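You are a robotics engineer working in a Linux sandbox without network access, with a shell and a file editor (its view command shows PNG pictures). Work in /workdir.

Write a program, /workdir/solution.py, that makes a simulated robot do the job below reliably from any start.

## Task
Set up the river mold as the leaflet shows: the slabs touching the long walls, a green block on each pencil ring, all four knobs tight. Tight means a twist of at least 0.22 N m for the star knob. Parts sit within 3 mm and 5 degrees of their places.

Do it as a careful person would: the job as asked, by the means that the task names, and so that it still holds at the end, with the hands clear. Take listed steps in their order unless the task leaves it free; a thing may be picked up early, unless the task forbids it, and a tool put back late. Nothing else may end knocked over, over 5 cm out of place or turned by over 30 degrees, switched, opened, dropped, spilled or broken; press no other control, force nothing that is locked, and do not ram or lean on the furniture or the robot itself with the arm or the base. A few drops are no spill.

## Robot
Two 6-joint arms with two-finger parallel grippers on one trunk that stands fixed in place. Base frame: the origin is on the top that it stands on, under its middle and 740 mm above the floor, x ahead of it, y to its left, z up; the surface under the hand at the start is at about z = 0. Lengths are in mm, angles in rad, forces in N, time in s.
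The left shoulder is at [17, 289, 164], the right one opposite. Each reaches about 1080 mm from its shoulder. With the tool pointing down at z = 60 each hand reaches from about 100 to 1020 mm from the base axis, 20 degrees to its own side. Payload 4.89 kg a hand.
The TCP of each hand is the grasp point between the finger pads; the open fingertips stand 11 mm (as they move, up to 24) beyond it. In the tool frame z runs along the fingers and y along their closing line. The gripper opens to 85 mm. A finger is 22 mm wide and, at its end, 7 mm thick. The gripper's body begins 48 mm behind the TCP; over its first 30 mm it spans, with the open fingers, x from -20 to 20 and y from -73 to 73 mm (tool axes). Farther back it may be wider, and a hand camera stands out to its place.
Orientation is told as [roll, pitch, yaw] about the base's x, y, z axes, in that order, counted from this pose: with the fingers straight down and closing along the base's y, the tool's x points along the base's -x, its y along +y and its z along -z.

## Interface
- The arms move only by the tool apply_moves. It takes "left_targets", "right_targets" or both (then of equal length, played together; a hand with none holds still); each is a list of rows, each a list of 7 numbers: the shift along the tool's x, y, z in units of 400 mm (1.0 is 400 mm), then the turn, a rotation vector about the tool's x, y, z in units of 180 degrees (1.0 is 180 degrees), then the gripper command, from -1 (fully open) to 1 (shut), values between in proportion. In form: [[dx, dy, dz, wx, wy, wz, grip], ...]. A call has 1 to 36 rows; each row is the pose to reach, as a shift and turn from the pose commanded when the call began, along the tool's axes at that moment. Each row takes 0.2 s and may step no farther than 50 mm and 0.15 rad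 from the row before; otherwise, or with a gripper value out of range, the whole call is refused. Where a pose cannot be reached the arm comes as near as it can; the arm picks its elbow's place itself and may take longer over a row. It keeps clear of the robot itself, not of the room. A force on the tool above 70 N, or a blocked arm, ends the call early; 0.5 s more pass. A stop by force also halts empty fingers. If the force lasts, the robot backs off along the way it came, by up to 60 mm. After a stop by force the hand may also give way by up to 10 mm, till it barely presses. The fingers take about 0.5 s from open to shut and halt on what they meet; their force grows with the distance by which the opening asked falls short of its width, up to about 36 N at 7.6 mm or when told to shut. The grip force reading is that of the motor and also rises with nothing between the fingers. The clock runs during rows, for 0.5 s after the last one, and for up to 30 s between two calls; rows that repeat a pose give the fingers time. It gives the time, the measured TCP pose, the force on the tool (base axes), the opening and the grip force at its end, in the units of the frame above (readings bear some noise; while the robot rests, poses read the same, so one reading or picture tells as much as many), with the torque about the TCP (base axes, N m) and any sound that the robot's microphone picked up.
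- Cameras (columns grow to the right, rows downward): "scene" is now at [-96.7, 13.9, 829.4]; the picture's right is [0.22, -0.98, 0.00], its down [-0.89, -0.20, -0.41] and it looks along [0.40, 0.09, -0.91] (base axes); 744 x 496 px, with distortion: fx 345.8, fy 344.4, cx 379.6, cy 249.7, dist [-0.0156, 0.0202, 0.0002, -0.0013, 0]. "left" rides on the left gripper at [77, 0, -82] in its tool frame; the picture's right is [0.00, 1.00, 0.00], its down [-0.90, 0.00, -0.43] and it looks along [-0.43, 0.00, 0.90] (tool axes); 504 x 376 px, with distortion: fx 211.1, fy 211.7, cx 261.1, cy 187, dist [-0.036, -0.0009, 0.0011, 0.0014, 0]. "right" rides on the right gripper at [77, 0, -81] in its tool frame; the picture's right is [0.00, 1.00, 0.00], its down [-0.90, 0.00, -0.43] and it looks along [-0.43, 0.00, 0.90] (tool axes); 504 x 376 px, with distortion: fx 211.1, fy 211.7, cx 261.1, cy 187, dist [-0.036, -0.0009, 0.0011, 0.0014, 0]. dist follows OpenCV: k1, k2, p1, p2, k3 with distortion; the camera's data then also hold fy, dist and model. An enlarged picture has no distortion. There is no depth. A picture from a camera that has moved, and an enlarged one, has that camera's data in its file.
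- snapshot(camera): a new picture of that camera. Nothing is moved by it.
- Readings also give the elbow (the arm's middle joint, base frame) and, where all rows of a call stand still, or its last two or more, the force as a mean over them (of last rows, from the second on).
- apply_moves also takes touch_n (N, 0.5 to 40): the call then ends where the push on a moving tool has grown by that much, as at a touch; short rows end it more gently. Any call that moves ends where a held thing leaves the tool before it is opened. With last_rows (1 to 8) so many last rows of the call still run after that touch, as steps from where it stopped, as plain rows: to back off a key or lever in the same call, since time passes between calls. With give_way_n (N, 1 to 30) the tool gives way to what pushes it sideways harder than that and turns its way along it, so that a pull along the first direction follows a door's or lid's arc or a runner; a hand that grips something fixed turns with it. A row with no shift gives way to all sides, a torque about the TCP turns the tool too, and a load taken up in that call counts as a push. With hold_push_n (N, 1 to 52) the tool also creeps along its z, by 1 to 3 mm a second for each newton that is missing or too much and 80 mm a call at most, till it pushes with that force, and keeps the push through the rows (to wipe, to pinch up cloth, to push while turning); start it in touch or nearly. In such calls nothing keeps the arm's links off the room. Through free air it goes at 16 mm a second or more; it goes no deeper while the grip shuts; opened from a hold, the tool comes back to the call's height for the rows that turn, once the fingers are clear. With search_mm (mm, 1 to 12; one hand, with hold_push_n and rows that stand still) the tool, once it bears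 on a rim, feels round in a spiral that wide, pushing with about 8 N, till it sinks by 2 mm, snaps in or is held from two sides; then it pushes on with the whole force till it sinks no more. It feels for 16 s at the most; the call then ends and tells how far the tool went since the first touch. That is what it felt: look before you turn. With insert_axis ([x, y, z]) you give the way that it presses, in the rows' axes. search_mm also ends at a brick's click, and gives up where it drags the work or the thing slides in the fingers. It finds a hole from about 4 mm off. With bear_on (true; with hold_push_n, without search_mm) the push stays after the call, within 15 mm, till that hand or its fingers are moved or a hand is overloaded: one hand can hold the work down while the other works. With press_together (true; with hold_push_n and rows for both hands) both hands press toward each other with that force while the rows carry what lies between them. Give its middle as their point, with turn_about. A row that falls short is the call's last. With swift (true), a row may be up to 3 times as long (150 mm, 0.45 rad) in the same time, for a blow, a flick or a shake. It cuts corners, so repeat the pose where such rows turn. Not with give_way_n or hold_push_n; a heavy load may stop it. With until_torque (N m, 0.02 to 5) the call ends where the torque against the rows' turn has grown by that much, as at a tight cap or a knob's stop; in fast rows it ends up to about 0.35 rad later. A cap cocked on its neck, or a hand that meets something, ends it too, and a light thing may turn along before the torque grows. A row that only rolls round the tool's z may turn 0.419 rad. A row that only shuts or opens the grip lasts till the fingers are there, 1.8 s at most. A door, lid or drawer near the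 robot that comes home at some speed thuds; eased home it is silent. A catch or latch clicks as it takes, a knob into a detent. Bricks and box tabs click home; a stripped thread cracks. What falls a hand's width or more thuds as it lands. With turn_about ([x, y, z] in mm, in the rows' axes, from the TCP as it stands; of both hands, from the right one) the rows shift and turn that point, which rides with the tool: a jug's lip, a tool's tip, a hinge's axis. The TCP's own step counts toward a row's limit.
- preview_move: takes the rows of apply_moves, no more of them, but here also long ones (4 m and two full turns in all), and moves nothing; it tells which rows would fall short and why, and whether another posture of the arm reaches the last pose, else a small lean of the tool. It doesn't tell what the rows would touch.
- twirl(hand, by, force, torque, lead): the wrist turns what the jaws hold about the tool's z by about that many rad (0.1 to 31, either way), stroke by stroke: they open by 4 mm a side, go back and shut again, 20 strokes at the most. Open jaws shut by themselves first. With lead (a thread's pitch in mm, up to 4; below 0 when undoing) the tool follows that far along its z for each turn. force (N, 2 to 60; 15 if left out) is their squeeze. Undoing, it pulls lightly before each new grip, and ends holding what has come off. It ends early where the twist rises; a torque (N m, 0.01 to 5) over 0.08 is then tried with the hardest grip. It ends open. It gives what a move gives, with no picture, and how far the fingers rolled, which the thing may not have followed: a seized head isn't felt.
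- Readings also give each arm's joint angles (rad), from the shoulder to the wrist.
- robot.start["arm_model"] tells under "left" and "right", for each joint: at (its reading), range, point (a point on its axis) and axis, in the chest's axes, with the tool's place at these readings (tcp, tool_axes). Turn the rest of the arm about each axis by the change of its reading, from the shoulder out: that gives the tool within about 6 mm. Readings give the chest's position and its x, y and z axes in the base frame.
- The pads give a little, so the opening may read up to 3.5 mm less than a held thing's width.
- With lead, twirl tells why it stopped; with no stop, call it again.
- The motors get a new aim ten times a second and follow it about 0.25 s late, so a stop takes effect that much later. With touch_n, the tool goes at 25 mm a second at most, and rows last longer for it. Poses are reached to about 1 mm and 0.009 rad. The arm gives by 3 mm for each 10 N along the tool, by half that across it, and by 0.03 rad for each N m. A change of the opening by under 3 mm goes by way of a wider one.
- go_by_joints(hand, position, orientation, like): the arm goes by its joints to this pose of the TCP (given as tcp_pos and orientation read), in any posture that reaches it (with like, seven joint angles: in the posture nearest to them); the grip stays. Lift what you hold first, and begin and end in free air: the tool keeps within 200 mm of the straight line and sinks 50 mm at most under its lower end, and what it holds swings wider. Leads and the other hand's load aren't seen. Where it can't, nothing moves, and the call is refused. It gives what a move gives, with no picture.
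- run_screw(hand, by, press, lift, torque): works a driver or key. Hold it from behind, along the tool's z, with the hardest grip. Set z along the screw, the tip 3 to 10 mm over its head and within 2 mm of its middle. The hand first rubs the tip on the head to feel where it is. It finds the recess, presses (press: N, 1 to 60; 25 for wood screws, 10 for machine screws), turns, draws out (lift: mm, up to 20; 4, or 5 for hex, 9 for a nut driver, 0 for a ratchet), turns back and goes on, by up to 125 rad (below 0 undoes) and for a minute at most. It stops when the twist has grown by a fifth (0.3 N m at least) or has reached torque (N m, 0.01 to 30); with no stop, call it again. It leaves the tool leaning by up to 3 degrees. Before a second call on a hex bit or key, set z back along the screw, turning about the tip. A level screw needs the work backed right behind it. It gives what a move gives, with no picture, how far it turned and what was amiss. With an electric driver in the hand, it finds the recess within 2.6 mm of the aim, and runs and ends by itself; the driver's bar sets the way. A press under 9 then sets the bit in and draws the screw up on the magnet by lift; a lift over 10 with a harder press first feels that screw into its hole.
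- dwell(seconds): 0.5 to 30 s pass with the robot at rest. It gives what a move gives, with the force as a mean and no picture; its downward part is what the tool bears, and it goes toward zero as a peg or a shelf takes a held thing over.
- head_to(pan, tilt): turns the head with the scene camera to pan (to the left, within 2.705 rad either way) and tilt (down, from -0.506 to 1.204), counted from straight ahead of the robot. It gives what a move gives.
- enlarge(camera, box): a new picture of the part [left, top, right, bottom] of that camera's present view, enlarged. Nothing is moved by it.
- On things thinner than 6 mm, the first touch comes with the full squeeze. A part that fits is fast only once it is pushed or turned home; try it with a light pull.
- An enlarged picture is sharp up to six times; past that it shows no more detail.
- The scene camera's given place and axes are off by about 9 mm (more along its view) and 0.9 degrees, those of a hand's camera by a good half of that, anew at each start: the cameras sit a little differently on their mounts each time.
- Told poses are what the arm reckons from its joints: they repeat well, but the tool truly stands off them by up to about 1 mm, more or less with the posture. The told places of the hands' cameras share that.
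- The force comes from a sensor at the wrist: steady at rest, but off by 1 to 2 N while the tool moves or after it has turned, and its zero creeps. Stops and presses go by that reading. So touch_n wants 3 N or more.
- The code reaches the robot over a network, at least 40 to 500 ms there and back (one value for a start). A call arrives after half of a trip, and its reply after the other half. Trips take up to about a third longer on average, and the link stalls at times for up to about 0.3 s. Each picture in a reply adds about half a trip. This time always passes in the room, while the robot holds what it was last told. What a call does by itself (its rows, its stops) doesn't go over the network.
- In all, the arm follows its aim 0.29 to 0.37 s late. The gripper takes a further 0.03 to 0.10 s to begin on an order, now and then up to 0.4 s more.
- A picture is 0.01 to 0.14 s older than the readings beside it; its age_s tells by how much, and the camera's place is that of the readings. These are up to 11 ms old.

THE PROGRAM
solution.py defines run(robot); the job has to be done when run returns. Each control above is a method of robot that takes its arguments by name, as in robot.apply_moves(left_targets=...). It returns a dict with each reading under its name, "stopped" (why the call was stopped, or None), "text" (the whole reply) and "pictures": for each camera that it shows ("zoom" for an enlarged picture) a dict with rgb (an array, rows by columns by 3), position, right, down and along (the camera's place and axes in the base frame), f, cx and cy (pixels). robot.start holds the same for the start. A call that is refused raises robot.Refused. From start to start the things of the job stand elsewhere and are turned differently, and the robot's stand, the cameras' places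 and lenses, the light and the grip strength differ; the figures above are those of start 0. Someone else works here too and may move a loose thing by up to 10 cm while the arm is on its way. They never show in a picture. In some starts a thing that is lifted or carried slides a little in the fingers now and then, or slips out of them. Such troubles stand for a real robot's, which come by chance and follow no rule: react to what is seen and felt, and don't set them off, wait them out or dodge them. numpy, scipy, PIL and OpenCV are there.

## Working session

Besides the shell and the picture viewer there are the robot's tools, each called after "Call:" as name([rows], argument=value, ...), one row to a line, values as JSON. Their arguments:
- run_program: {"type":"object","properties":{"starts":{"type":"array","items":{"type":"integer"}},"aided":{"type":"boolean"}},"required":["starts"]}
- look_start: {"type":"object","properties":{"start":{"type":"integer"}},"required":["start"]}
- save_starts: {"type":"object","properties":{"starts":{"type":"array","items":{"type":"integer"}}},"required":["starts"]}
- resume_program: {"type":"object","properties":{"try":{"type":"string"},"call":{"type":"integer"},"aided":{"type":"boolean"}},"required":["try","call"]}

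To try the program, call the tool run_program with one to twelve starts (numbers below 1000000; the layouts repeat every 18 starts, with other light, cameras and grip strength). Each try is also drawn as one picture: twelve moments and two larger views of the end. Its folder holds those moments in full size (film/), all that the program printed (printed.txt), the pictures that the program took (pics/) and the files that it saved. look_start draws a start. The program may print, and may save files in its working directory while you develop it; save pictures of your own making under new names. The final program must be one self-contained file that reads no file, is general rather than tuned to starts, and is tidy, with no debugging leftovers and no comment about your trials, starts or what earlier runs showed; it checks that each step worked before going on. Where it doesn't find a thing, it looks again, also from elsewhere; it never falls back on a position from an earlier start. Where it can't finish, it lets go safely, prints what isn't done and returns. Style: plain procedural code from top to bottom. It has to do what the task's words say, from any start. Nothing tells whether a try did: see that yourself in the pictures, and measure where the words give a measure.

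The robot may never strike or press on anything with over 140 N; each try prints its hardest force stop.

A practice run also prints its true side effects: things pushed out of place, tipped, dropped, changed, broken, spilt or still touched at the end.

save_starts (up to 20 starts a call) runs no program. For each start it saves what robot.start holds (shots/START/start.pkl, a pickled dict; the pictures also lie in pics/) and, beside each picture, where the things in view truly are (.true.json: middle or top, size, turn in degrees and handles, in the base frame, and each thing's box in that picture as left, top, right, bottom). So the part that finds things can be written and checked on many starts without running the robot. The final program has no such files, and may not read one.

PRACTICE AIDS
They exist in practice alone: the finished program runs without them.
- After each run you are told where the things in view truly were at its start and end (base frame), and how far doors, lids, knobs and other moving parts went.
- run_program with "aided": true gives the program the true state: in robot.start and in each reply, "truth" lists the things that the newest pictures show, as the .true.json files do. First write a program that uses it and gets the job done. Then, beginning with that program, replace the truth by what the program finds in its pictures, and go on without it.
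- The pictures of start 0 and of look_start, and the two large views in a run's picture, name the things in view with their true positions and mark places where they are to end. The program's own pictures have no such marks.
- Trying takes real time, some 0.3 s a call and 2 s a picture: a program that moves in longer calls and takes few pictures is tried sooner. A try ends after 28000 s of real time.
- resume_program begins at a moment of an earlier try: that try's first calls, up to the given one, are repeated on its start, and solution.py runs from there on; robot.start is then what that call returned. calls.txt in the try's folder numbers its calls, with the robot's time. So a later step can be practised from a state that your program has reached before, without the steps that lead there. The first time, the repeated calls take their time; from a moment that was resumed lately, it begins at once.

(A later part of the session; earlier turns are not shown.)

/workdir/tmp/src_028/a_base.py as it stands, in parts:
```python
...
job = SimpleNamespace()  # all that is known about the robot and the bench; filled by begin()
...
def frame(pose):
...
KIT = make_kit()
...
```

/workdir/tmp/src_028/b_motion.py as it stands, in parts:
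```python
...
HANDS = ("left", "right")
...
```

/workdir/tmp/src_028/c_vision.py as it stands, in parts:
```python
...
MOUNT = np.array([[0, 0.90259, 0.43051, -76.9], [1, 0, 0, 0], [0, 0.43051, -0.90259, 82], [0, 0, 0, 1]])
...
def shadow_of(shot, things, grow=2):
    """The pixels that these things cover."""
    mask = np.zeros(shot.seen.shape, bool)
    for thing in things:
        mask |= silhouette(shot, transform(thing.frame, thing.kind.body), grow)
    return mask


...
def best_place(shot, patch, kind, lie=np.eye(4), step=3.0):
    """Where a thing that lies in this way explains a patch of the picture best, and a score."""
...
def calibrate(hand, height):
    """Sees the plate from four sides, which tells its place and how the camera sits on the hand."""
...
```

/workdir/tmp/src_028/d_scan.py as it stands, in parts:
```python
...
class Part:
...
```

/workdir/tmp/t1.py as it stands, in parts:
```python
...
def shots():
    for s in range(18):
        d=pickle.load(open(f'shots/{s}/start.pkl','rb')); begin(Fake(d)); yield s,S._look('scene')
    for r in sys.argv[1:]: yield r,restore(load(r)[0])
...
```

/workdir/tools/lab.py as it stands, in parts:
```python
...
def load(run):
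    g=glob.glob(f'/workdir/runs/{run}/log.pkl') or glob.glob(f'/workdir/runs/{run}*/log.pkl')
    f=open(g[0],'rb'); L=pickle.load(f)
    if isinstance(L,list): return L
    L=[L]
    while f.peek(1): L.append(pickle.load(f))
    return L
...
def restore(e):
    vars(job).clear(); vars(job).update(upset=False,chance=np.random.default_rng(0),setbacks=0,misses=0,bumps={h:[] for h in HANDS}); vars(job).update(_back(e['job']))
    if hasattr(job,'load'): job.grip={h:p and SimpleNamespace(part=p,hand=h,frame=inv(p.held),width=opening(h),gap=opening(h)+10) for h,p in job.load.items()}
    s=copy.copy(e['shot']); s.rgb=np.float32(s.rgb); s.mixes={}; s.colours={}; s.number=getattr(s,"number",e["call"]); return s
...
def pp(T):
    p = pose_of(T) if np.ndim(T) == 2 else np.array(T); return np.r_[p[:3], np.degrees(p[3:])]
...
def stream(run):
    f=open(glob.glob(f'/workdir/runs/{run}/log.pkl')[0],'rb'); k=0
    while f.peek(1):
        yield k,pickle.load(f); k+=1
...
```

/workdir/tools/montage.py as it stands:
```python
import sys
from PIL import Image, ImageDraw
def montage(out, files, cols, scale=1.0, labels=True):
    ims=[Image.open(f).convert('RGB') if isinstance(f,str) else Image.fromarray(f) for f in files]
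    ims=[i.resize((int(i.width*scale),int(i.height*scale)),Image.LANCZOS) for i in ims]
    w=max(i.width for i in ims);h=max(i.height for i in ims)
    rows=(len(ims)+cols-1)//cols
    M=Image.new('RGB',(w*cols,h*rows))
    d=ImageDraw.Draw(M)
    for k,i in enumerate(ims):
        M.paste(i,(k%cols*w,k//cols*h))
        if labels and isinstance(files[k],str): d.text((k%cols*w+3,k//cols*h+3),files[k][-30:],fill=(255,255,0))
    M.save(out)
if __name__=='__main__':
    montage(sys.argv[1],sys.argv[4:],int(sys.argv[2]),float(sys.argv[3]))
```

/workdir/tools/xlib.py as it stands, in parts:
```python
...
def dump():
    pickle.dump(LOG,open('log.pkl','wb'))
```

Call:
run_program(starts=[94,95,96,97,98,99,108,109,110,111], aided=true)

```text
start 94: the program ran to its end; ended at 971 s after 500 calls; force stops 0; side effects: none; picture: runs/028_start94/film.png
truly, at the start (base frame, mm): walnut slab middle [293.0, 304.0, 10.0], turned 5.0 degrees; long wall middle [403.0, 476.0, 22.0], turned -5.0 degrees; short wall middle [466.0, -409.0, 22.0], turned 81.0 degrees; clamp bar middle [485.0, -275.0, 7.0], turned -87.0 degrees; walnut slab middle [373.0, 400.0, 10.0], turned 0.0 degrees; long wall middle [431.0, 585.0, 22.0], turned -20.0 degrees; short wall middle [448.0, -175.0, 22.0], turned -90.0 degrees; clamp bar middle [468.0, -328.0, 7.0], turned -91.0 degrees; hold-down block middle [285.0, -165.0, 12.0], turned -169.0 degrees; hold-down block middle [610.0, -201.0, 12.0], turned 177.0 degrees; hold-down block middle [140.0, 97.0, 12.0], turned -147.0 degrees; hold-down block middle [170.0, 45.0, 12.0], turned 3.0 degrees; star knob middle [423.0, -131.0, 10.0], turned 173.0 degrees; star knob middle [207.0, -388.0, 10.0], turned -66.0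 degrees; star knob middle [100.0, -169.0, 10.0], turned -78.0 degrees; leaflet middle [615.0, 81.0, 133.0], turned -96.0 degrees
truly, at the end (base frame, mm): walnut slab middle [324.0, 89.0, 28.0], turned 90.0 degrees; long wall middle [454.0, 90.0, 40.0], turned -90.0 degrees; short wall middle [369.0, -46.0, 40.0], turned 90.0 degrees; clamp bar middle [368.0, 161.0, 69.0], turned -90.0 degrees; walnut slab middle [412.0, 92.0, 28.0], turned -90.0 degrees; long wall middle [282.0, 90.0, 40.0], turned 90.0 degrees; short wall middle [369.0, 227.0, 40.0], turned -90.0 degrees; clamp bar middle [368.0, 20.0, 69.0], turned -90.0 degrees; hold-down block middle [421.0, 22.0, 50.0], turned -163.0 degrees; hold-down block middle [421.0, 162.0, 50.0], turned 104.0 degrees; hold-down block middle [315.0, 19.0, 50.0], turned 178.0 degrees; hold-down block middle [314.0, 159.0, 50.0], turned 15.0 degrees; star knob middle [283.0, 160.0, 93.0], turned 169.0 degrees; star knob middle [453.0, 20.0, 93.0], turned -16.0 degrees; star knob middle [283.0, 20.0, 93.0], turned -11.0 degrees; star knob middle [453.0, 160.0, 93.0], turned -66.0 degrees
real 1820 cpu 121 pictures 195 MB 344
The mold is set up.
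Setback: the right hand stopped on its way: let go on purpose
Setback: the right hand stopped on its way: let go on purpose
Setback: the right hand stopped on its way: let go on purpose
Setback: the right hand stopped on its way: let go on purpose
Setback: the right hand stopped on its way: let go on purpose
Setback: the right hand stopped

start 95: the program ran to its end; ended at 872 s after 439 calls; force stops 0; side effects: none; picture: runs/028_start95/film.png
truly, at the start (base frame, mm): walnut slab middle [283.0, 315.0, 10.0], turned 0.0 degrees; long wall middle [526.0, 485.0, 22.0], turned 4.0 degrees; short wall middle [402.0, -111.0, 22.0], turned -82.0 degrees; clamp bar middle [573.0, -256.0, 7.0], turned -86.0 degrees; walnut slab middle [354.0, 409.0, 10.0], turned 1.0 degrees; long wall middle [412.0, 574.0, 22.0], turned -170.0 degrees; short wall middle [410.0, -161.0, 22.0], turned -85.0 degrees; clamp bar middle [453.0, -327.0, 7.0], turned -90.0 degrees; hold-down block middle [498.0, 81.0, 12.0], turned -128.0 degrees; hold-down block middle [356.0, -209.0, 12.0], turned 170.0 degrees; hold-down block middle [415.0, -247.0, 12.0], turned 84.0 degrees; hold-down block middle [198.0, 104.0, 12.0], turned -125.0 degrees; star knob middle [231.0, -246.0, 10.0], turned 133.0 degrees; star knob middle [334.0, -438.0, 10.0], turned -64.0 degrees; star knob middle [420.0, -417.0, 10.0], turned -131.0 degrees; leaflet middle [639.0, 127.0, 133.0], turned -90.0 degrees
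truly, at the end (base frame, mm): 
real 1630 cpu 110 pictures 170 MB 338
The mold is set up.
Setback: the right hand stopped on its way: let go on purpose
Setback: the right hand stopped on its way: let go on purpose
Setback: the bar isn't where it was
Setback: the right hand stopped on its way: let go on purpose
Setback: the right hand stopped on its way: let go on purpose

start 96: the program ran to its end; ended at 1331 s after 701 calls; force stops 0; side effects: none; picture: runs/028_start96/film.png
truly, at the start (base frame, mm): walnut slab middle [373.0, 310.0, 10.0], turned 0.0 degrees; long wall middle [455.0, 471.0, 22.0], turned 5.0 degrees; short wall middle [473.0, -98.0, 22.0], turned -85.0 degrees; clamp bar middle [462.0, -269.0, 7.0], turned -90.0 degrees; walnut slab middle [373.0, 400.0, 10.0], turned 0.0 degrees; long wall middle [357.0, 590.0, 22.0], turned -172.0 degrees; short wall middle [534.0, -193.0, 22.0], turned 117.0 degrees; clamp bar middle [584.0, -381.0, 7.0], turned 80.0 degrees; hold-down block middle [314.0, -155.0, 12.0], turned 92.0 degrees; hold-down block middle [111.0, 11.0, 12.0], turned -81.0 degrees; hold-down block middle [286.0, -259.0, 12.0], turned 4.0 degrees; hold-down block middle [184.0, 137.0, 12.0], turned -163.0 degrees; star knob middle [227.0, -156.0, 10.0], turned -151.0 degrees; star knob middle [268.0, -391.0, 10.0], turned 127.0 degrees; star knob middle [382.0, -199.0, 10.0], turned -15.0 degrees; leaflet middle [647.0, 149.0, 133.0], turned -90.0 degrees
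truly, at the end (base frame, mm): walnut slab middle [412.0, 91.0, 28.0], turned -90.0 degrees; long wall middle [454.0, 90.0, 40.0], turned -90.0 degrees; short wall middle [368.0, -46.0, 40.0], turned -90.0 degrees; clamp bar middle [369.0, 160.0, 69.0], turned -90.0 degrees; walnut slab middle [324.0, 89.0, 28.0], turned 90.0 degrees; long wall middle [282.0, 90.0, 40.0], turned 90.0 degrees; short wall middle [368.0, 226.0, 40.0], turned 90.0 degrees; clamp bar middle [367.0, 20.0, 69.0], turned 90.0 degrees; hold-down block middle [314.0, 159.0, 50.0], turned 33.0 degrees; hold-down block middle [314.0, 19.0, 50.0], turned -83.0 degrees; hold-down block middle [422.0, 22.0, 50.0], turned -15.0 degrees; star knob middle [283.0, 160.0, 93.0], turned -87.0 degrees; star knob middle [283.0, 20.0, 93.0], turned -136.0 degrees; star knob middle [453.0, 160.0, 93.0], turned 36.0 degrees; star knob middle [453.0, 20.0, 93.0], turned 115.0 degrees; address label middle [306.0, 832.0, 75.0], turned -90.0 degrees
real 2425 cpu 203 pictures 279 MB 380
The mold is set up.
Setback: the knob isn't where it was
Setback: the right hand stopped on its way: stopped in row 8 (right hand): the held thing left the tool; the commanded pose is now the measured one
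Setback: the right hand stopped on its way: let go on purpose
Setback: the right hand stopped on its way: let go on purpose
Setback: the right hand stopped o

start 97: the program ran to its end; ended at 803 s after 434 calls; force stops 0; side effects: none; picture: runs/028_start97/film.png
truly, at the start (base frame, mm): walnut slab middle [398.0, 311.0, 10.0], turned -1.0 degrees; short wall middle [166.0, -87.0, 22.0], turned -3.0 degrees; clamp bar middle [490.0, -267.0, 7.0], turned -82.0 degrees; walnut slab middle [383.0, 405.0, 10.0], turned 0.0 degrees; short wall middle [641.0, -154.0, 22.0], turned 65.0 degrees; clamp bar middle [469.0, -333.0, 7.0], turned -88.0 degrees; hold-down block middle [281.0, -151.0, 12.0], turned -109.0 degrees; hold-down block middle [331.0, -271.0, 12.0], turned -144.0 degrees; hold-down block middle [215.0, -186.0, 12.0], turned -5.0 degrees; hold-down block middle [195.0, 102.0, 12.0], turned -100.0 degrees; star knob middle [61.0, -292.0, 10.0], turned -154.0 degrees; star knob middle [68.0, -178.0, 10.0], turned -88.0 degrees; star knob middle [441.0, -137.0, 10.0], turned -126.0 degrees; leaflet middle [647.0, 148.0, 133.0], turned -90.0 degrees
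truly, at the end (base frame, mm): walnut slab middle [324.0, 89.0, 28.0], turned 90.0 degrees; long wall middle [454.0, 90.0, 40.0], turned -90.0 degrees; short wall middle [369.0, -46.0, 40.0], turned 90.0 degrees; clamp bar middle [368.0, 20.0, 69.0], turned -90.0 degrees; walnut slab middle [412.0, 92.0, 28.0], turned -90.0 degrees; long wall middle [282.0, 90.0, 40.0], turned 90.0 degrees; short wall middle [369.0, 227.0, 40.0], turned 90.0 degrees; clamp bar middle [368.0, 161.0, 69.0], turned -90.0 degrees; hold-down block middle [422.0, 22.0, 50.0], turned -108.0 degrees; hold-down block middle [314.0, 160.0, 50.0], turned -139.0 degrees; hold-down block middle [422.0, 162.0, 50.0], turned 3.0 degrees; hold-down block middle [314.0, 19.0, 50.0], turned -95.0 degrees; star knob middle [453.0, 20.0, 93.0], turned 170.0 degrees; star knob middle [453.0, 160.0, 93.0], turned -117.0 degrees; star knob middle [283.0, 160.0, 93.0], turned -116.0 degrees; star knob middle [283.0, 20.0, 93.0], turned 117.0 degrees
real 1606 cpu 93 pictures 163 MB 287
The mold is set up.
Setback: the knob isn't where it was
Setback: the right hand stopped on its way: let go on purpose
Setback: the long wall didn't come up with the hand

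start 98: the program ran to its end; ended at 1365 s after 658 calls; force stops 0; side effects: none; picture: runs/028_start98/film.png
truly, at the start (base frame, mm): walnut slab middle [242.0, 306.0, 10.0], turned 4.0 degrees; long wall middle [339.0, 578.0, 22.0], turned -8.0 degrees; short wall middle [454.0, -130.0, 22.0], turned -93.0 degrees; clamp bar middle [494.0, -279.0, 7.0], turned -84.0 degrees; walnut slab middle [304.0, 412.0, 10.0], turned 1.0 degrees; long wall middle [311.0, 486.0, 22.0], turned -175.0 degrees; short wall middle [445.0, -191.0, 22.0], turned 71.0 degrees; clamp bar middle [469.0, -380.0, 7.0], turned -114.0 degrees; hold-down block middle [228.0, -257.0, 12.0], turned 132.0 degrees; hold-down block middle [217.0, -450.0, 12.0], turned -37.0 degrees; hold-down block middle [227.0, -153.0, 12.0], turned 155.0 degrees; hold-down block middle [227.0, -323.0, 12.0], turned 109.0 degrees; star knob middle [198.0, 78.0, 10.0], turned 177.0 degrees; star knob middle [209.0, -80.0, 10.0], turned -19.0 degrees; star knob middle [129.0, -177.0, 10.0], turned 107.0 degrees; star knob middle [316.0, -252.0, 10.0], turned -132.0 degrees
truly, at the end (base frame, mm): walnut slab middle [324.0, 89.0, 28.0], turned 90.0 degrees; long wall middle [282.0, 90.0, 40.0], turned 90.0 degrees; short wall middle [368.0, 227.0, 40.0], turned -90.0 degrees; clamp bar middle [368.0, 161.0, 69.0], turned -90.0 degrees; walnut slab middle [412.0, 92.0, 28.0], turned -90.0 degrees; long wall middle [454.0, 90.0, 40.0], turned -90.0 degrees; short wall middle [368.0, -46.0, 40.0], turned 90.0 degrees; clamp bar middle [368.0, 20.0, 69.0], turned -90.0 degrees; hold-down block middle [422.0, 22.0, 50.0], turned -76.0 degrees; hold-down block middle [314.0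, 159.0, 50.0], turned 167.0 degrees; hold-down block middle [314.0, 19.0, 50.0], turned 83.0 degrees; star knob middle [283.0, 20.0, 93.0], turned -95.0 degrees; star knob middle [453.0, 160.0, 93.0], turned -88.0 degrees; star knob middle [453.0, 20.0, 93.0], turned 169.0 degrees; star knob middle [283.0, 160.0, 93.0], turned -63.0 degrees; address label middle [306.0, 832.0, 75.0], turned -90.0 degrees
real 2477 cpu 207 pictures 254 MB 409
The mold is set up.
Setback: the right hand stopped on its way: let go on purpose
Setback: the right hand stopped on its way: let go on purpose
Setback: the right hand stopped on its way: let go on purpose
Setback: the right hand stopped on its way: let go on purpose
Setback: the left hand stopped on its way: stopped in row 7 (left hand): the held thing left t

start 99: the program ran to its end; ended at 898 s after 478 calls; force stops 0; side effects: none; picture: runs/028_start99/film.png
truly, at the start (base frame, mm): walnut slab middle [366.0, 307.0, 10.0], turned 1.0 degrees; long wall middle [374.0, 502.0, 22.0], turned -8.0 degrees; short wall middle [411.0, -150.0, 22.0], turned 86.0 degrees; clamp bar middle [497.0, -269.0, 7.0], turned -87.0 degrees; walnut slab middle [340.0, 419.0, 10.0], turned 2.0 degrees; long wall middle [267.0, 620.0, 22.0], turned -8.0 degrees; short wall middle [368.0, -430.0, 22.0], turned 162.0 degrees; clamp bar middle [453.0, -327.0, 7.0], turned -90.0 degrees; hold-down block middle [197.0, 13.0, 12.0], turned -36.0 degrees; hold-down block middle [309.0, -312.0, 12.0], turned -4.0 degrees; hold-down block middle [240.0, -206.0, 12.0], turned -26.0 degrees; hold-down block middle [53.0, -278.0, 12.0], turned -58.0 degrees; star knob middle [369.0, -208.0, 10.0], turned 151.0 degrees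; star knob middle [478.0, -458.0, 10.0], turned -164.0 degrees; star knob middle [304.0, -210.0, 10.0], turned 162.0 degrees; star knob middle [533.0, -146.0, 10.0], turned 56.0 degrees
truly, at the end (base frame, mm): walnut slab middle [412.0, 91.0, 28.0], turned -90.0 degrees; long wall middle [454.0, 90.0, 40.0], turned -90.0 degrees; short wall middle [369.0, -46.0, 40.0], turned -90.0 degrees; clamp bar middle [368.0, 20.0, 69.0], turned -90.0 degrees; walnut slab middle [324.0, 89.0, 28.0], turned 90.0 degrees; long wall middle [282.0, 90.0, 40.0], turned 90.0 degrees; short wall middle [368.0, 226.0, 40.0], turned 90.0 degrees; clamp bar middle [368.0, 161.0, 69.0], turned -90.0 degrees; hold-down block middle [422.0, 22.0, 50.0], turned -8.0 degrees; hold-down block middle [314.0, 159.0, 50.0], turned -5.0 degrees; hold-down block middle [314.0, 19.0, 50.0], turned -16.0 degrees; hold-down block middle [422.0, 162.0, 50.0], turned 75.0 degrees; star knob middle [453.0, 160.0, 93.0], turned 139.0 degrees; star knob middle [283.0, 20.0, 93.0], turned 116.0 degrees; star knob middle [453.0, 20.0, 93.0], turned 118.0 degrees; star knob middle [283.0, 160.0, 93.0], turned 88.0 degrees
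real 1667 cpu 117 pictures 181 MB 373
The mold is set up.
Setback: the right hand stopped on its way: let go on purpose
Setback: the right hand stopped on its way: let go on purpose
Setback: the right hand stopped on its way: let go on purpose

start 108: the program ran to its end; ended at 1677 s after 719 calls; force stops 0; side effects: none; picture: runs/028_start108/film.png
truly, at the start (base frame, mm): walnut slab middle [390.0, 302.0, 10.0], turned 173.0 degrees; long wall middle [327.0, 514.0, 22.0], turned 5.0 degrees; short wall middle [519.0, -74.0, 22.0], turned -5.0 degrees; clamp bar middle [428.0, -290.0, 7.0], turned -87.0 degrees; walnut slab middle [404.0, 417.0, 10.0], turned -5.0 degrees; short wall middle [225.0, -88.0, 22.0], turned 178.0 degrees; clamp bar middle [461.0, -228.0, 7.0], turned 94.0 degrees; hold-down block middle [196.0, 98.0, 12.0], turned 43.0 degrees; hold-down block middle [61.0, -174.0, 12.0], turned -98.0 degrees; hold-down block middle [147.0, -72.0, 12.0], turned 17.0 degrees; hold-down block middle [422.0, -126.0, 12.0], turned -45.0 degrees; star knob middle [419.0, -416.0, 10.0], turned -16.0 degrees; star knob middle [254.0, -344.0, 10.0], turned 71.0 degrees; star knob middle [609.0, -326.0, 10.0], turned 14.0 degrees; star knob middle [285.0, -165.0, 10.0], turned 122.0 degrees; leaflet middle [650.0, 78.0, 133.0], turned -90.0 degrees
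truly, at the end (base frame, mm): walnut slab middle [324.0, 89.0, 28.0], turned 90.0 degrees; long wall middle [282.0, 90.0, 40.0], turned -90.0 degrees; short wall middle [368.0, 227.0, 40.0], turned -90.0 degrees; clamp bar middle [368.0, 161.0, 69.0], turned -90.0 degrees; walnut slab middle [412.0, 92.0, 28.0], turned -90.0 degrees; long wall middle [454.0, 91.0, 40.0], turned -90.0 degrees; short wall middle [368.0, -46.0, 40.0], turned 90.0 degrees; clamp bar middle [368.0, 20.0, 69.0], turned -90.0 degrees; hold-down block middle [315.0, 19.0, 50.0], turned 51.0 degrees; hold-down block middle [421.0, 162.0, 50.0], turned -108.0 degrees; hold-down block middle [421.0, 22.0, 50.0], turned 9.0 degrees; hold-down block middle [314.0, 160.0, 50.0], turned -45.0 degrees; star knob middle [453.0, 160.0, 93.0], turned -45.0 degrees; star knob middle [283.0, 20.0, 93.0], turned 66.0 degrees; star knob middle [453.0, 20.0, 93.0], turned 165.0 degrees; star knob middle [283.0, 160.0, 93.0], turned -165.0 degrees
solution.py:1798: UserWarning: Gimbal lock detected. Setting third angle to zero since it is not possible to uniquely determine all angles.
  print('PICK', DEV.tag, grip.hand, pp(grip.part.frame), 'grip', pp(grip.frame), 'gap', round(grip.gap, 1), 'final', grip.final, 'grooves', round(grip.part.grooves, 2), 'loose', len(job.loose), 't', job.reply['clock'])
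<string>:1: UserWarning: Gimbal lock detected. Setting third angle to zero since it is not possible to uniquely determine all angles.
real 2898 cpu 195 pictures 273 MB 325
The mold is set up.
Setback: the right hand stopped on its way: let go on purpose
Setback: the right hand stopped on its way: let go on purpose
Setback: the right hand stopped on its way: let go on purpose
Setback: the right hand stopped on its way: let go on purpose
Setback: the right hand stopped on its way: let go on purpose
Setback: the slab has slid in th

start 109: the program ran to its end; ended at 1180 s after 558 calls; force stops 0; side effects: none; picture: runs/028_start109/film.png
truly, at the start (base frame, mm): walnut slab middle [392.0, 317.0, 10.0], turned 180.0 degrees; long wall middle [378.0, 582.0, 22.0], turned -171.0 degrees; short wall middle [366.0, -126.0, 22.0], turned -73.0 degrees; clamp bar middle [431.0, -441.0, 7.0], turned -86.0 degrees; walnut slab middle [336.0, 419.0, 10.0], turned -4.0 degrees; long wall middle [517.0, 507.0, 22.0], turned 173.0 degrees; short wall middle [202.0, -66.0, 22.0], turned -33.0 degrees; clamp bar middle [508.0, -351.0, 7.0], turned -111.0 degrees; hold-down block middle [279.0, -225.0, 12.0], turned -48.0 degrees; hold-down block middle [489.0, -176.0, 12.0], turned -33.0 degrees; hold-down block middle [222.0, 178.0, 12.0], turned -109.0 degrees; hold-down block middle [424.0, -194.0, 12.0], turned -179.0 degrees; star knob middle [84.0, -122.0, 10.0], turned -38.0 degrees; star knob middle [178.0, -272.0, 10.0], turned -122.0 degrees; star knob middle [289.0, -359.0, 10.0], turned -89.0 degrees; star knob middle [564.0, -182.0, 10.0], turned 22.0 degrees
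truly, at the end (base frame, mm): walnut slab middle [412.0, 92.0, 28.0], turned -90.0 degrees; long wall middle [282.0, 90.0, 40.0], turned 90.0 degrees; short wall middle [368.0, 227.0, 40.0], turned -90.0 degrees; clamp bar middle [368.0, 20.0, 69.0], turned -90.0 degrees; walnut slab middle [324.0, 89.0, 28.0], turned 90.0 degrees; long wall middle [454.0, 90.0, 40.0], turned -90.0 degrees; short wall middle [369.0, -46.0, 40.0], turned -90.0 degrees; clamp bar middle [368.0, 161.0, 69.0], turned -90.0 degrees; hold-down block middle [422.0, 22.0, 50.0], turned -43.0 degrees; hold-down block middle [314.0, 19.0, 50.0], turned -132.0 degrees; hold-down block middle [422.0, 162.0, 50.0], turned -113.0 degrees; hold-down block middle [314.0, 159.0, 50.0], turned 161.0 degrees; star knob middle [453.0, 20.0, 93.0], turned -36.0 degrees; star knob middle [283.0, 20.0, 93.0], turned 168.0 degrees; star knob middle [283.0, 160.0, 93.0], turned -87.0 degrees; star knob middle [453.0, 160.0, 93.0], turned 92.0 degrees
solution.py:1798: UserWarning: Gimbal lock detected. Setting third angle to zero since it is not possible to uniquely determine all angles.
  print('PICK', DEV.tag, grip.hand, pp(grip.part.frame), 'grip', pp(grip.frame), 'gap', round(grip.gap, 1), 'final', grip.final, 'grooves', round(grip.part.grooves, 2), 'loose', len(job.loose), 't', job.reply['clock'])
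<string>:1: UserWarning: Gimbal lock detected. Setting third angle to zero since it is not possible to uniquely determine all angles.
real 2117 cpu 136 pictures 218 MB 426
The mold is set up.
Setback: the right hand stopped on its way: let go on purpose
Setback: the right hand stopped on its way: let go on purpose
Setback: the right hand stopped on its way: let go on purpose
Setback: the right hand stopped on its way: let go on purpose
Setback: the right hand stopped on its way: let go on purpose
Setback: the right hand stopped

start 110: the program ran to its end; ended at 1835 s after 842 calls; force stops 2, the hardest at 70 N; side effects: none; picture: runs/028_start110/film.png
truly, at the start (base frame, mm): walnut slab middle [159.0, 273.0, 10.0], turned 17.0 degrees; long wall middle [425.0, 615.0, 22.0], turned 172.0 degrees; short wall middle [386.0, -98.0, 22.0], turned 79.0 degrees; clamp bar middle [552.0, -253.0, 7.0], turned -76.0 degrees; walnut slab middle [362.0, 393.0, 10.0], turned -1.0 degrees; long wall middle [514.0, 469.0, 22.0], turned 4.0 degrees; short wall middle [345.0, -186.0, 22.0], turned -103.0 degrees; clamp bar middle [348.0, -332.0, 7.0], turned -87.0 degrees; hold-down block middle [195.0, -25.0, 12.0], turned 63.0 degrees; hold-down block middle [231.0, 32.0, 12.0], turned 47.0 degrees; hold-down block middle [226.0, 93.0, 12.0], turned -164.0 degrees; hold-down block middle [492.0, -377.0, 12.0], turned -171.0 degrees; star knob middle [181.0, -94.0, 10.0], turned -148.0 degrees; star knob middle [398.0, -437.0, 10.0], turned 106.0 degrees; star knob middle [305.0, -262.0, 10.0], turned -56.0 degrees; star knob middle [151.0, -224.0, 10.0], turned -119.0 degrees
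truly, at the end (base frame, mm): walnut slab middle [324.0, 89.0, 28.0], turned 90.0 degrees; long wall middle [282.0, 90.0, 40.0], turned 90.0 degrees; short wall middle [368.0, 226.0, 40.0], turned 90.0 degrees; clamp bar middle [368.0, 161.0, 69.0], turned -90.0 degrees; walnut slab middle [412.0, 91.0, 28.0], turned -90.0 degrees; long wall middle [454.0, 90.0, 40.0], turned -90.0 degrees; short wall middle [369.0, -46.0, 40.0], turned -90.0 degrees; clamp bar middle [367.0, 20.0, 69.0], turned 90.0 degrees; hold-down block middle [314.0, 20.0, 50.0], turned 54.0 degrees; hold-down block middle [422.0, 22.0, 50.0], turned -162.0 degrees; hold-down block middle [421.0, 161.0, 50.0], turned -168.0 degrees; hold-down block middle [314.0, 159.0, 50.0], turned 170.0 degrees; star knob middle [453.0, 160.0, 93.0], turned -116.0 degrees; star knob middle [453.0, 20.0, 93.0], turned 67.0 degrees; star knob middle [283.0, 160.0, 93.0], turned -81.0 degrees; star knob middle [283.0, 20.0, 93.0], turned 165.0 degrees
real 3072 cpu 280 pictures 325 MB 439
The mold is set up.
Setback: the knob isn't where it was
Setback: the right hand stopped on its way: let go on purpose
Setback: the right hand stopped on its way: let go on purpose
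Setback: the right hand stopped on its way: let go on purpose
Setback: the right hand stopped on its way: let go on purpose
Setback: the slab didn't come up with the hand
Setback: t

start 111: the program ran to its end; ended at 1215 s after 609 calls; force stops 0; side effects: none; picture: runs/028_start111/film.png
truly, at the start (base frame, mm): walnut slab middle [373.0, 310.0, 10.0], turned 0.0 degrees; long wall middle [457.0, 506.0, 22.0], turned 9.0 degrees; short wall middle [436.0, -133.0, 22.0], turned -86.0 degrees; clamp bar middle [471.0, -272.0, 7.0], turned -87.0 degrees; walnut slab middle [327.0, 404.0, 10.0], turned -172.0 degrees; long wall middle [380.0, 580.0, 22.0], turned -2.0 degrees; short wall middle [461.0, -203.0, 22.0], turned -104.0 degrees; clamp bar middle [178.0, -315.0, 7.0], turned 84.0 degrees; hold-down block middle [499.0, 38.0, 12.0], turned -69.0 degrees; hold-down block middle [113.0, -142.0, 12.0], turned -19.0 degrees; hold-down block middle [223.0, -118.0, 12.0], turned -67.0 degrees; star knob middle [401.0, -407.0, 10.0], turned 149.0 degrees; star knob middle [328.0, -222.0, 10.0], turned -169.0 degrees; star knob middle [579.0, -338.0, 10.0], turned 78.0 degrees; star knob middle [165.0, -56.0, 10.0], turned 44.0 degrees; leaflet middle [638.0, 102.0, 133.0], turned -92.0 degrees
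truly, at the end (base frame, mm): walnut slab middle [412.0, 92.0, 28.0], turned -90.0 degrees; long wall middle [282.0, 90.0, 40.0], turned 90.0 degrees; short wall middle [368.0, 227.0, 40.0], turned -90.0 degrees; clamp bar middle [368.0, 160.0, 69.0], turned -90.0 degrees; walnut slab middle [324.0, 89.0, 28.0], turned 90.0 degrees; long wall middle [454.0, 90.0, 40.0], turned -90.0 degrees; short wall middle [369.0, -46.0, 40.0], turned -90.0 degrees; clamp bar middle [368.0, 20.0, 69.0], turned 90.0 degrees; hold-down block middle [422.0, 22.0, 50.0], turned 131.0 degrees; hold-down block middle [315.0, 19.0, 50.0], turned -66.0 degrees; hold-down block middle [422.0, 162.0, 50.0], turned -10.0 degrees; hold-down block middle [314.0, 159.0, 50.0], turned -58.0 degrees; star knob middle [283.0, 20.0, 93.0], turned 64.0 degrees; star knob middle [283.0, 160.0, 93.0], turned -167.0 degrees; star knob middle [453.0, 20.0, 93.0], turned 117.0 degrees; star knob middle [453.0, 160.0, 93.0], turned 40.0 degrees
real 2140 cpu 148 pictures 231 MB 334
The mold is set up.
Setback: the right hand stopped on its way: let go on purpose
Setback: the right hand stopped on its way: let go on purpose
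Setback: the right hand stopped on its way: let go on purpose
Setback: the right hand stopped on its way: let go on purpose
Setback: the right hand stopped on its way: let go on purpose
Setback: the left hand stopped o
```

```bash
cd /workdir; grep -n 'stopped in row' runs/028_start110/log.txt | grep -v 'TOUCH\|left the tool' | sed 's/  */ /g; s/ T \[[^]]*\]//' | cut -c1-260; n=$(grep -n 'stopped in row' runs/028_start110/log.txt | grep -v 'TOUCH\|left the tool' | head -1 | cut -d: -f1); sed -n "$((n-16)),$((n+6))p" runs/028_start110/log.txt | sed 's/  */ /g; s/ T \[[^]]*\]//' | cut -c1-160; ./ev 028_start110 | grep -v '^INSERT' | sed 's/ grip.*final/ /' | cut -c1-80 | head -48 | tr '\n' ';'
```

```text
186: [164 t=350.6 r pick_up>set_gap [ 311.6 -156. 35.7 -0.6 -0.2 -17.8] F [0.0, -0.8, 0.9] w 0.0 stops so far: 1, the hardest at 70 N | stopped in row 1 (right hand): the force on the tool passed its limit at 70 N (the readings are from after the stop); the co
327: [283 t=643.2 r pick_up>set_gap [ 372.8 -246.4 35.4 -0.1 -0.2 -15.3] F [-0.2, -0.4, -0.7] w 32.6 stops so far: 2, the hardest at 70 N | stopped in row 2 (right hand): the force on the tool passed its limit at 70 N (the readings are from after the stop); th
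 .151 look#68 right insert>line_up [-0.08 0.54 0.34 -0.05 -0.3 0.2 ]
 .152 t=327.7 r insert>line_up [365.9 227.3 129.5 -0.2 0.5 -0.5] F [0.0, -0.3, -0.4] w 11.8 
 .153 look#69 right insert>line_up [-0.09 0.52 -0.31 -0.22 0.18 -0.32]
 .154 t=329.4 r insert>line_up [366.2 226.4 130.1 0.3 0.1 0. ] F [0.4, 0.2, -1.0] w 11.8 
 .155 look#70 right insert>line_up [ 0.22 -0.47 0.25 0.32 -0.17 0.17]
CHECK_HOLD short wall [-0.56 1.13 0.68 -0.56 0.61]
 [156 t=333.5 r insert>lower [366.5 227. 73.6 0.1 0.3 0. ] F [-0.3, -0.4, 1.0] w 11.8 stopped in row 14 (right hand): TOUCH
INSERT short wall 1.9
 .157 t=334.9 r let_go>set_gap [365.4 227. 73.5 0.1 0.3 0. ] F [0.1, -0.1, 0.4] w 17.0 
 .158 t=337.1 r set_up>install [366.2 226.8 143.6 0.1 0.3 0. ] F [-0.2, 0.0, -0.2] w 17.0 
 .159 t=342.6 r works>travel [ 338.6 -166. 152.4 0. 0.1 -17.8] F [0.3, -0.9, 1.0] w 85.1 
 .160 look#71 right fetch>view [-1.46 -0.58 0.46 0.02 0.11 -0. ]
PICK short wall right [ 350.08 -144.87 6.07 90. -0. -17.74] grip [-32. 18.52 22. -90. 0. 0. ] gap 54.0 final False grooves 0.0 loose 13 t 342.6
 .161 t=346.2 r pick_up>travel [ 310.8 -155.9 63.2 0. 0.1 -17.8] F [0.1, -1.3, 1.4] w 53.3 
 .162 look#72 right pick_up>pick_up [-0.11 0.12 0.25 0.03 0.12 -0.01]
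 .163 t=349.5 r pick_up>pick_up [ 311.6 -156.5 31.3 -0.4 -0.2 -17.8] F [0.4, -0.1, -0.2] w 53.3 
 [164 t=350.6 r pick_up>set_gap [ 311.6 -156. 35.7 -0.6 -0.2 -17.8] F [0.0, -0.8, 0.9] w 0.0 stops so far: 1, the hardest at 70 N | stopped in row 1 (right hand
 [165 t=352.4 r pick_up>set_gap [ 311.6 -155.9 35.9 -0.5 -0.2 -17.7] F [0.1, 0.3, 0.0] w 53.3 stops so far: 1, the hardest at 70 N
Setback: the fingers shut to 0.0 mm, which isn't the short wall's width
 [166 t=356.7 r free_hands>get_clear [ 312. -155.8 106.2 -0.5 -0.2 -17.7] F [0.7, 0.4, -0.2] w 53.3 stops so far: 1, the hardest at 70 N
 [167 t=360.9 r works>travel [ 341.2 -168. 142.9 -0.1 -0.1 -107.4] F [1.6, -3.7, 3.0] w 85.1 stops so far: 1, the hardest at 70 N
 .168 look#73 right examine>view [-3.24 -2.34 -0.17 -0.09 -0.05 0.21]
 [169 t=364.7 r works>travel [ 347. -165.5 143.3 -0.1 -0.1 -48. ] F [0.7, -1.6, 1.1] w 85.1 stops so far: 1, the hardest at 70 N
== /workdir/runs/028_start110;      2 Setback: the right camera doesn't make out the plate;PICK long wall left [514 468 0 0 -0 4]  True;Setback: the long wall didn't come up with the hand;EXAMINE long wall 1 [514 467 22 0 0 4];PICK long wall left [515 468 0 0 0 4]  True;PICK long wall left [424 614 0 0 0 172]  True;PICK short wall right [345 -184 0 0 0 167]  True;TIP short wall 4 [352 -61 168 0 -0 -9];Setback: the right hand stopped on its way: let go on purpose;EXAMINE block 1 [225 94 12 0 0 88];EXAMINE short wall 1 [343 -165 6 90 0 -17];PICK short wall right [386 -96 0 0 -0 168]  True;PICK short wall right [350 -144 6 90 0 -17]  False;Setback: the fingers shut to 0 mm, which isn't the short wall's width;EXAMINE short wall 1 [344 -165 6 90 0 -15];PICK short wall right [350 -143 6 90 0 -15]  False;Setback: the fingers shut to 0 mm, which isn't the short wall's width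;EXAMINE short wall 1 [344 -173 6 90 0 -15];PICK short wall right [350 -151 6 90 0 -15]  False;Setback: the fingers shut to 0 mm, which isn't the short wall's width;EXAMINE short wall 1 [344 -178 6 -90 0 165];PICK short wall right [350 -156 6 -90 0 165]  False;Setback: the fingers shut to 0 mm, which isn't the short wall's width;EXAMINE short wall 2 [340 -204 6 -90 0 -11];PICK short wall right [336 -226 6 -90 0 -11]  False;Setback: the fingers shut to 0 mm, which isn't the short wall's width;EXAMINE short wall 2 [338 -226 6 -90 0 -16];PICK short wall right [333 -248 5 -90 0 -16]  False;Setback: the fingers shut to 0 mm, which isn't the short wall's width;EXAMINE short wall 1 [343 -217 6 90 0 -16];PICK short wall right [349 -195 6 90 0 -16]  False;Setback: the fingers shut to 0 mm, which isn't the short wall's width;EXAMINE short wall 1 [341 -238 6 -90 0 -15];EXAMINE knob 1 [301 -268 9 0 0 4];PICK short wall right [336 -260 6 -90 0 -15]  False;Setback: the fingers shut to 32 mm, which isn't the short wall's width;EXAMINE short wall 2 [341 -239 6 90 0 165];PICK short wall right [336 -261 6 90 0 165]  False;Setback: the fingers shut to 0 mm, which isn't the short wall's width;EXAMINE short wall 1 [340 -242 6 90 0 -17];EXAMINE knob 1 [296 -281 9 0 0 -150];PICK short wall right [347 -221 6 90 0 -17]  False;Setback: the fingers shut to 0 mm, which isn't the short wall's width;EXAMINE short wall 1 [332 -270 6 90 0 161];PICK short wall right [325 -292 6 90 0 161]  False;Setback: the fingers shut to 0 mm, which isn't the short wall's width;EXAMINE short wall 1 [332 -272 10 75 0 161];
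```

```bash
cd /workdir && ls shots | tr '\n' ' '; ls runs/028_start110; cat > tmp/j1.py <<'EOF'
from lab import *
import os
out=[]
for r in sorted(glob.glob('runs/02[5-8]_*')):
    for k,e in stream(r[5:]):
        if k==12: break
    b=e['job']['bias']; out.append((r[5:],np.r_[b['left'],b['right']],np.r_[e['job']['fix']['left'][:3],e['job']['fix']['right'][:3]]))
for o in out:
    if abs(o[1]).max()>1.5: print(o[0],o[1].round(1),o[2].round(1))
print(len(out))
EOF
./py tmp/j1.py
```

```text
0 1 10 11 12 13 14 15 16 17 2 3 4 5 6 7 8 9 calls.txt
film
film.png
log.pkl
log.txt
pics
printed.txt
solution.py
028_start110 [ 0.   0.   0.   0.9 -1.4  6. ] [0. 0. 0. 0. 0. 0.]
40
```

Call:
save_starts(starts=[110])

```text
shots/110: start.pkl, pics/000_scene.true.json, pics/000_right.true.json, pics/000_left.true.json
```

```bash
cd /workdir && cat > tmp/j2.py <<'EOF'
from lab import *
def mount(st,h):
    p=st['pictures'][h]; told=np.eye(4); told[:3,:3]=Rotation.from_matrix(np.c_[p['right'],p['down'],p['along']]).as_matrix(); told[:3,3]=p['position']
    return inv(frame(np.r_[st[h+'_tcp_pos'],st[h+'_orientation']]))@told
for f in sorted(glob.glob('shots/*/start.pkl'),key=lambda f:int(f.split('/')[1])):
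    st=pickle.load(open(f,'rb')); d=np.concatenate([np.r_[(mount(st,h)-MOUNT)[:3,3],pp(inv(MOUNT)@mount(st,h))[3:]] for h in HANDS])
    if abs(d).max()>1 or '110' in f: print(f.split('/')[1],d.round(1),round(st['pictures']['right']['f']))
EOF
./py tmp/j2.py; head -42 runs/028_start110/log.txt | sed 's/  */ /g; s/ T \[[^]]*\]//; s/ F \[[^]]*\]//' | cut -c1-110
```

```text
2 [-1.2 -0.3  0.2 -0.1  0.   0.   0.4  0.4  0.1 -0.1  0.   0.1] 211
14 [-0.2  0.6  0.5 -0.  -0.   0.   1.3 -0.7 -1.6  0.   0.   0. ] 211
110 [ 0.1 -0.6  0.7 -0.   0.  -0.   2.   0.6 -6.2  0.   0.  -0. ] 211
 .1 t=0.9 l get_bearings [556.3 72.2 343.2 0. 0. 0. ] w 85.1 
 .2 t=4.3 l get_bearings [399.6 480.1 320.1 0. 0. 0. ] w 85.1 
 .3 t=5.3 r get_bearings [ 582.5 -420.1 334.7 0. 0. 0. ] w 85.1 
 .4 t=7.3 r get_bearings [ 479.7 -320.4 320.5 0. 0. 0. ] w 85.1 
 .5 look#0 scene get_bearings>overview 
 .6 t=10.6 l park>travel [399.8 480.1 300. 0. 0. 0. ] w 85.1 
 .7 t=14.4 r calibrate>travel [310.1 123.9 189.8 0.1 -0.2 -80.1] w 85.1 
 .8 look#1 right works>calibrate [-0.9 -2.03 -6.39 0.17 -0.15 0.11]
 .9 t=18.5 r calibrate>travel [346.1 60.7 165.7 0.2 0.4 -0.3] w 85.1 
 .10 look#2 right works>calibrate [ 2.55 2.47 -0.22 0.15 0.39 -0.34]
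 .11 t=22.4 r calibrate>travel [309. 53.4 196.2 -0.1 0. 86.1] w 85.1 
 .12 look#3 right works>calibrate [-2.21 2.91 0.1 -0.16 -0. 0.13]
 .13 t=26.4 r calibrate>travel [411.1 85.5 216.2 0.1 0. 166.4] w 85.1 
 .14 look#4 right works>calibrate [-3.17 -2.35 0.1 0.13 0. 0.2 ]
Setback: the right camera doesn't make out the plate
 .15 t=33.9 r calibrate>travel [344.7 111.2 230.8 0.2 -0.2 -3.4] w 85.1 
 .16 t=37.3 r calibrate>travel [314.1 122.7 230.9 0. 0.1 -80.2] w 85.1 
 .17 look#5 right works>calibrate [ 3.03 -3.38 -0.28 0.07 0.06 -0.02]
 .18 t=41.3 r calibrate>travel [345.9 61.6 201.4 0. 0.2 0.1] w 85.1 
 .19 look#6 right works>calibrate [ 2.23 3.35 0.25 -0.01 0.19 0.05]
 .20 t=45.2 r calibrate>travel [309. 53.6 230.8 0. -0.2 86. ] w 85.1 
 .21 look#7 right works>calibrate [-2.29 2.9 -0.43 0.01 -0.2 0.03]
 .22 t=49.2 r calibrate>travel [410.8 85.3 251.3 0.2 0.1 166.2] w 85.1 
 .23 look#8 right works>calibrate [-3.51 -2.09 0.27 0.24 0.17 -0. ]
Setback: the right camera doesn't make out the plate
 .24 t=56.6 r calibrate>travel [344.5 111.1 266.1 0.2 -0.1 -3.3] w 85.1 
 .25 t=60.0 r calibrate>travel [315. 122.5 266.2 0.3 0. -80.3] w 85.1 
 .26 look#9 right works>calibrate [ 3.88 -3.39 -0.11 0.33 0.01 -0.04]
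 .27 t=64.0 r calibrate>travel [345.4 60.9 236. 0. 0.3 0.2] w 85.1 
 .28 look#10 right works>calibrate [ 1.23 2.53 0.16 -0.05 0.33 0.15]
 .29 t=68.0 r calibrate>travel [309.3 53.1 266.4 0. 0. 85.8] w 85.1 
 .30 look#11 right works>calibrate [-1.88 2.72 0.23 -0.03 -0.02 -0.1 ]
 .31 t=71.9 r calibrate>travel [411.2 85.3 286. 0.2 -0.1 166.1] w 85.1 
 .32 look#12 right works>calibrate [-2.86 -2.22 0.04 0.2 -0.03 -0.03]
 .33 t=78.8 r park>travel [ 481.6 -321.8 304. 0.4 -0.2 -0.2] w 85.1 
 .34 t=82.5 l calibrate>travel [296.8 56.2 189.6 -0.1 0.1 80. ] w 85.1 
 .35 look#13 left works>calibrate [-0.04 -0.04 0.39 -0.14 0.08 -0.22]
 .36 t=86.2 l calibrate>travel [331.8 121.3 159.9 -0.1 0.2 0.5] w 85.1 
 .37 look#14 left works>calibrate [-0.16 -0.23 0.73 -0.08 0.2 0.53]
 .38 t=90.1 l calibrate>travel [297. 126.2 189.2 0.2 0.1 -86.1] w 85.1 
 .39 look#15 left works>calibrate [ 0.13 -0.02 -0.18 0.23 0.06 -0.12]
 .40 t=94.1 l calibrate>travel [ 396.6 91.2 209.1 0.1 -0.1 -166.5] w 85.1 
```

```bash
cd /workdir && cat > tmp/j3.py <<'EOF'
from lab import *
D={}
for r in sorted(glob.glob('runs/019_*')+glob.glob('runs/020_*')+glob.glob('runs/02[5-8]_*')):
    try: L=stream(r[5:]) if r[5:8]>='025' else enumerate(load(r[5:]))
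    except Exception as x: continue
    for k,e in L:
        h=e['shot'].camera
        if h in HANDS:
            rep=e['job']['reply']; d=D.setdefault((r[5:],h),dict(rows=[])); d['rows'].append((np.r_[rep[h+'_tcp_pos'],rep[h+'_orientation']],e['shot'].told,e['by'][-1])); d['fix']=e['job']['fix'][h]
pickle.dump(D,open('tmp/j3.pkl','wb'))
EOF
./py tmp/j3.py; cat > tmp/j4.py <<'EOF'
from lab import *
D=pickle.load(open('tmp/j3.pkl','rb')); X=[]
for key,d in D.items():
    A=[];y=[]
    for p,told,by in d['rows']:
        H=told@inv(MOUNT); A.append(np.c_[H[:3,:3],np.eye(3)]); y.append(H[:3,3]-p[:3])
    if len(A)<8: continue
    A=np.vstack(A);y=np.concatenate(y); x=np.linalg.lstsq(A,y,rcond=None)[0]; X.append(np.r_[x,x[2]+x[5],(y-A@x).std(),d['fix'][:3]])
    if abs(X[-1][[0,1,6]]).max()>1.0: print(key,X[-1])
X=np.array(X); print(len(X)); print(np.median(X,0)); print(1.48*np.median(abs(X-np.median(X,0)),0)); print(np.sort(X[:,-1]).round(1))
EOF
./py tmp/j4.py
```

```text
('019_start14', 'right') [  0.6   -0.05  -1.84   0.59  -0.51   0.23  -1.61   0.17   1.06  -3.62 -14.51]
('028_start110', 'right') [  2.74   0.    -6.33  -0.47   0.63   0.29  -6.04   0.15   1.42   2.98 -18.72]
125
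[-0.02 -0.   -0.55  0.06 -0.13  0.45 -0.17  0.16  0.74  0.66  0.  ]
[0.02 0.07 0.11 0.6  0.57 0.46 0.4  0.01 2.79 3.05 6.21]
[-18.7 -14.5 -13.3 -12.4 -12.4 -10.9 -10.2  -9.4  -9.3  -8.8  -8.5  -8.5  -7.7  -7.6  -7.3  -7.2  -7.   -7.   -6.8  -6.5  -6.2  -6.1  -5.6  -5.3  -5.3  -4.6  -4.6  -4.5  -4.5  -4.   -3.8  -3.7  -3.5
  -3.4  -2.9  -2.9  -2.7  -2.5  -2.5  -2.2  -2.1  -2.1  -2.1  -1.7  -1.6  -1.6  -1.6  -1.5  -1.3  -1.2  -1.1  -1.1  -1.   -1.   -1.   -0.8  -0.7  -0.4  -0.3  -0.2  -0.   -0.    0.    0.2   0.2   0.5
   0.7   0.8   0.8   0.8   0.9   1.2   1.2   1.3   1.4   1.7   1.7   1.8   1.9   1.9   2.1   2.2   2.7   2.8   3.    3.3   3.3   3.4   3.7   3.8   3.8   4.2   4.2   4.3   4.7   4.7   4.7   4.9   5.
   5.1   5.1   5.3   5.7   5.7   5.7   5.9   6.    6.1   6.1   6.2   6.4   7.    7.9   8.    8.3   8.8   9.5   9.8  10.   10.1  11.8  12.   12.9  16.9  17.5]
```

```bash
cd /workdir && grep -n 'look(.*,' src/*.py | grep -v 'def \|check_hold\|off_ring' ; grep -c "make out the plate" runs/0[12]*/log.txt | grep -v ':0'; cat > tmp/j5.py <<'EOF'
from lab import *
C=[]
for r in sorted(glob.glob('runs/019_*')+glob.glob('runs/020_*')+glob.glob('runs/02[5-8]_*')):
    L=stream(r[5:]) if r[5:8]>='025' else enumerate(load(r[5:])); E=[]
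    for k,e in L:
        if e['by'][-1]=='calibrate': E.append(e)
        elif E: break
    C+=[(r[5:],E[i:i+4]) for i in range(0,len(E),4)]
pickle.dump(C,open('tmp/j5.pkl','wb'))
EOF
./py tmp/j5.py; cat > tmp/j6.py <<'EOF'
from lab import *
from multiprocessing import Pool
C=pickle.load(open('tmp/j5.pkl','rb')); S.park=S.travel=lambda *a:None
_f=S.fit_edges; B=[]
def fe(*a): B.append(_f(*a)); return B[-1]
S.fit_edges=fe
def one(i):
    r,E=C[i]; shots=[restore(e) for e in E]; h=shots[0].camera; S.look=lambda h:shots.pop(0); B.clear(); p0=pp(job.plate)
    try: S.calibrate(h,0)
    except Trouble: pass
    x,s=max(B,key=lambda b:b[1])
    return r,h,round(s,2),x[:3].round(1),x[6:8].round(1),pp(job.plate)[[0,1,5]].round(1),p0[:2].round()
if __name__=='__main__':
    with Pool(2) as P: R=P.map(one,range(len(C)),1)
    for x in sorted(R,key=lambda x:x[2])[:7]+[x for x in R if abs(x[3][2])>14]: print(*x)
    print(np.percentile([x[2] for x in R],[10,50,90]))
EOF
./py tmp/j6.py
```

```text
runs/019_start41/log.txt:1
runs/028_start110/log.txt:2
028_start110 right 0.45 [ 2.6  1.  -2.3] [ 4.9 -2.4] [381.   89.   88.2] [381.  89.]
028_start110 right 0.46 [ 3.8 -0.2 -0.8] [-1.9 -2. ] [381.   89.   88.2] [381.  89.]
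019_start46 right 0.93 [ 8.7  3.1 -2.5] [-9.3  8.5] [368.6  90.6  89.8] [342.  79.]
019_start14 right 0.96 [  1.1  -3.6 -14.5] [-9.4 -1.8] [367.9  39.7  90. ] [345.  56.]
025_start75 right 0.97 [ 1.2 -0.4  1.8] [-1.  -5.2] [367.2  89.1  90.1] [348.  90.]
027_start87 right 0.97 [ 6.4 -0.4  0.2] [ 2.4 -9.4] [368.5  90.1  89.8] [359. 109.]
019_start17 right 0.98 [-0.  -2.   3.7] [ 1.6 -1.2] [368.2  90.6  90.2] [346.  82.]
019_start14 right 0.96 [  1.1  -3.6 -14.5] [-9.4 -1.8] [367.9  39.7  90. ] [345.  56.]
020_start114 right 0.99 [ 3.5  2.9 17.5] [13.2 -2.7] [367.1  90.1  90. ] [371.  91.]
025_start71 left 0.99 [-4.2 -2.4 16.9] [-5.6  0.7] [368.4  91.4  89.9] [370.  89.]
028_start110 right 0.99 [  1.4   3.  -18.7] [15.8 -0. ] [366.9  90.8  89.8] [381.  89.]
[0.98 0.99 0.99]
```

```bash
cd /workdir && cat > tmp/j7.py <<'EOF'
from lab import *
C=pickle.load(open('tmp/j5.pkl','rb')); ims=[]
for r,E in C:
    if r in('028_start110','019_start41','019_start46') and E[0]['shot'].camera=='right':
        shots=[restore(e) for e in E]
        F=[best_place(s, shadow_of(s, [Part(KIT["plate"], job.plate)]), KIT["plate"], step=7.0) for s in shots]
        print(r,[(pp(p)[[0,1,5]].round().tolist(),round(q,2)) for p,q in F])
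EOF
./py tmp/j7.py
```

```text
019_start41 [([367.0, 89.0, 88.0], 0.84), ([367.0, 89.0, 91.0], 0.67), ([367.0, 89.0, 91.0], 0.79), ([367.0, 89.0, 91.0], 0.68)]
019_start41 [([367.0, 89.0, 88.0], 0.93), ([367.0, 89.0, 91.0], 0.93), ([367.0, 89.0, 91.0], 0.97), ([367.0, 89.0, 91.0], 0.95)]
019_start41 [([367.0, 89.0, 88.0], 0.96), ([367.0, 89.0, 91.0], 1.0), ([367.0, 89.0, 91.0], 1.0), ([367.0, 82.0, 88.0], 0.98)]
019_start46 [([356.0, 93.0, 88.0], 0.81), ([363.0, 86.0, 88.0], 0.72), ([377.0, 86.0, 88.0], 0.78), ([377.0, 100.0, 91.0], 0.86)]
028_start110 [([367.0, 103.0, 93.0], 0.43), ([423.0, 138.0, 0.0], 0.42), ([423.0, 138.0, 2.0], 0.44), ([374.0, 75.0, 96.0], 0.41)]
028_start110 [([423.0, 138.0, 179.0], 0.44), ([423.0, 138.0, 179.0], 0.43), ([430.0, 138.0, 0.0], 0.49), ([374.0, 82.0, 93.0], 0.45)]
028_start110 [([360.0, 82.0, 88.0], 0.47), ([367.0, 75.0, 91.0], 0.5), ([430.0, 138.0, 0.0], 0.5), ([423.0, 138.0, 179.0], 0.5)]
```

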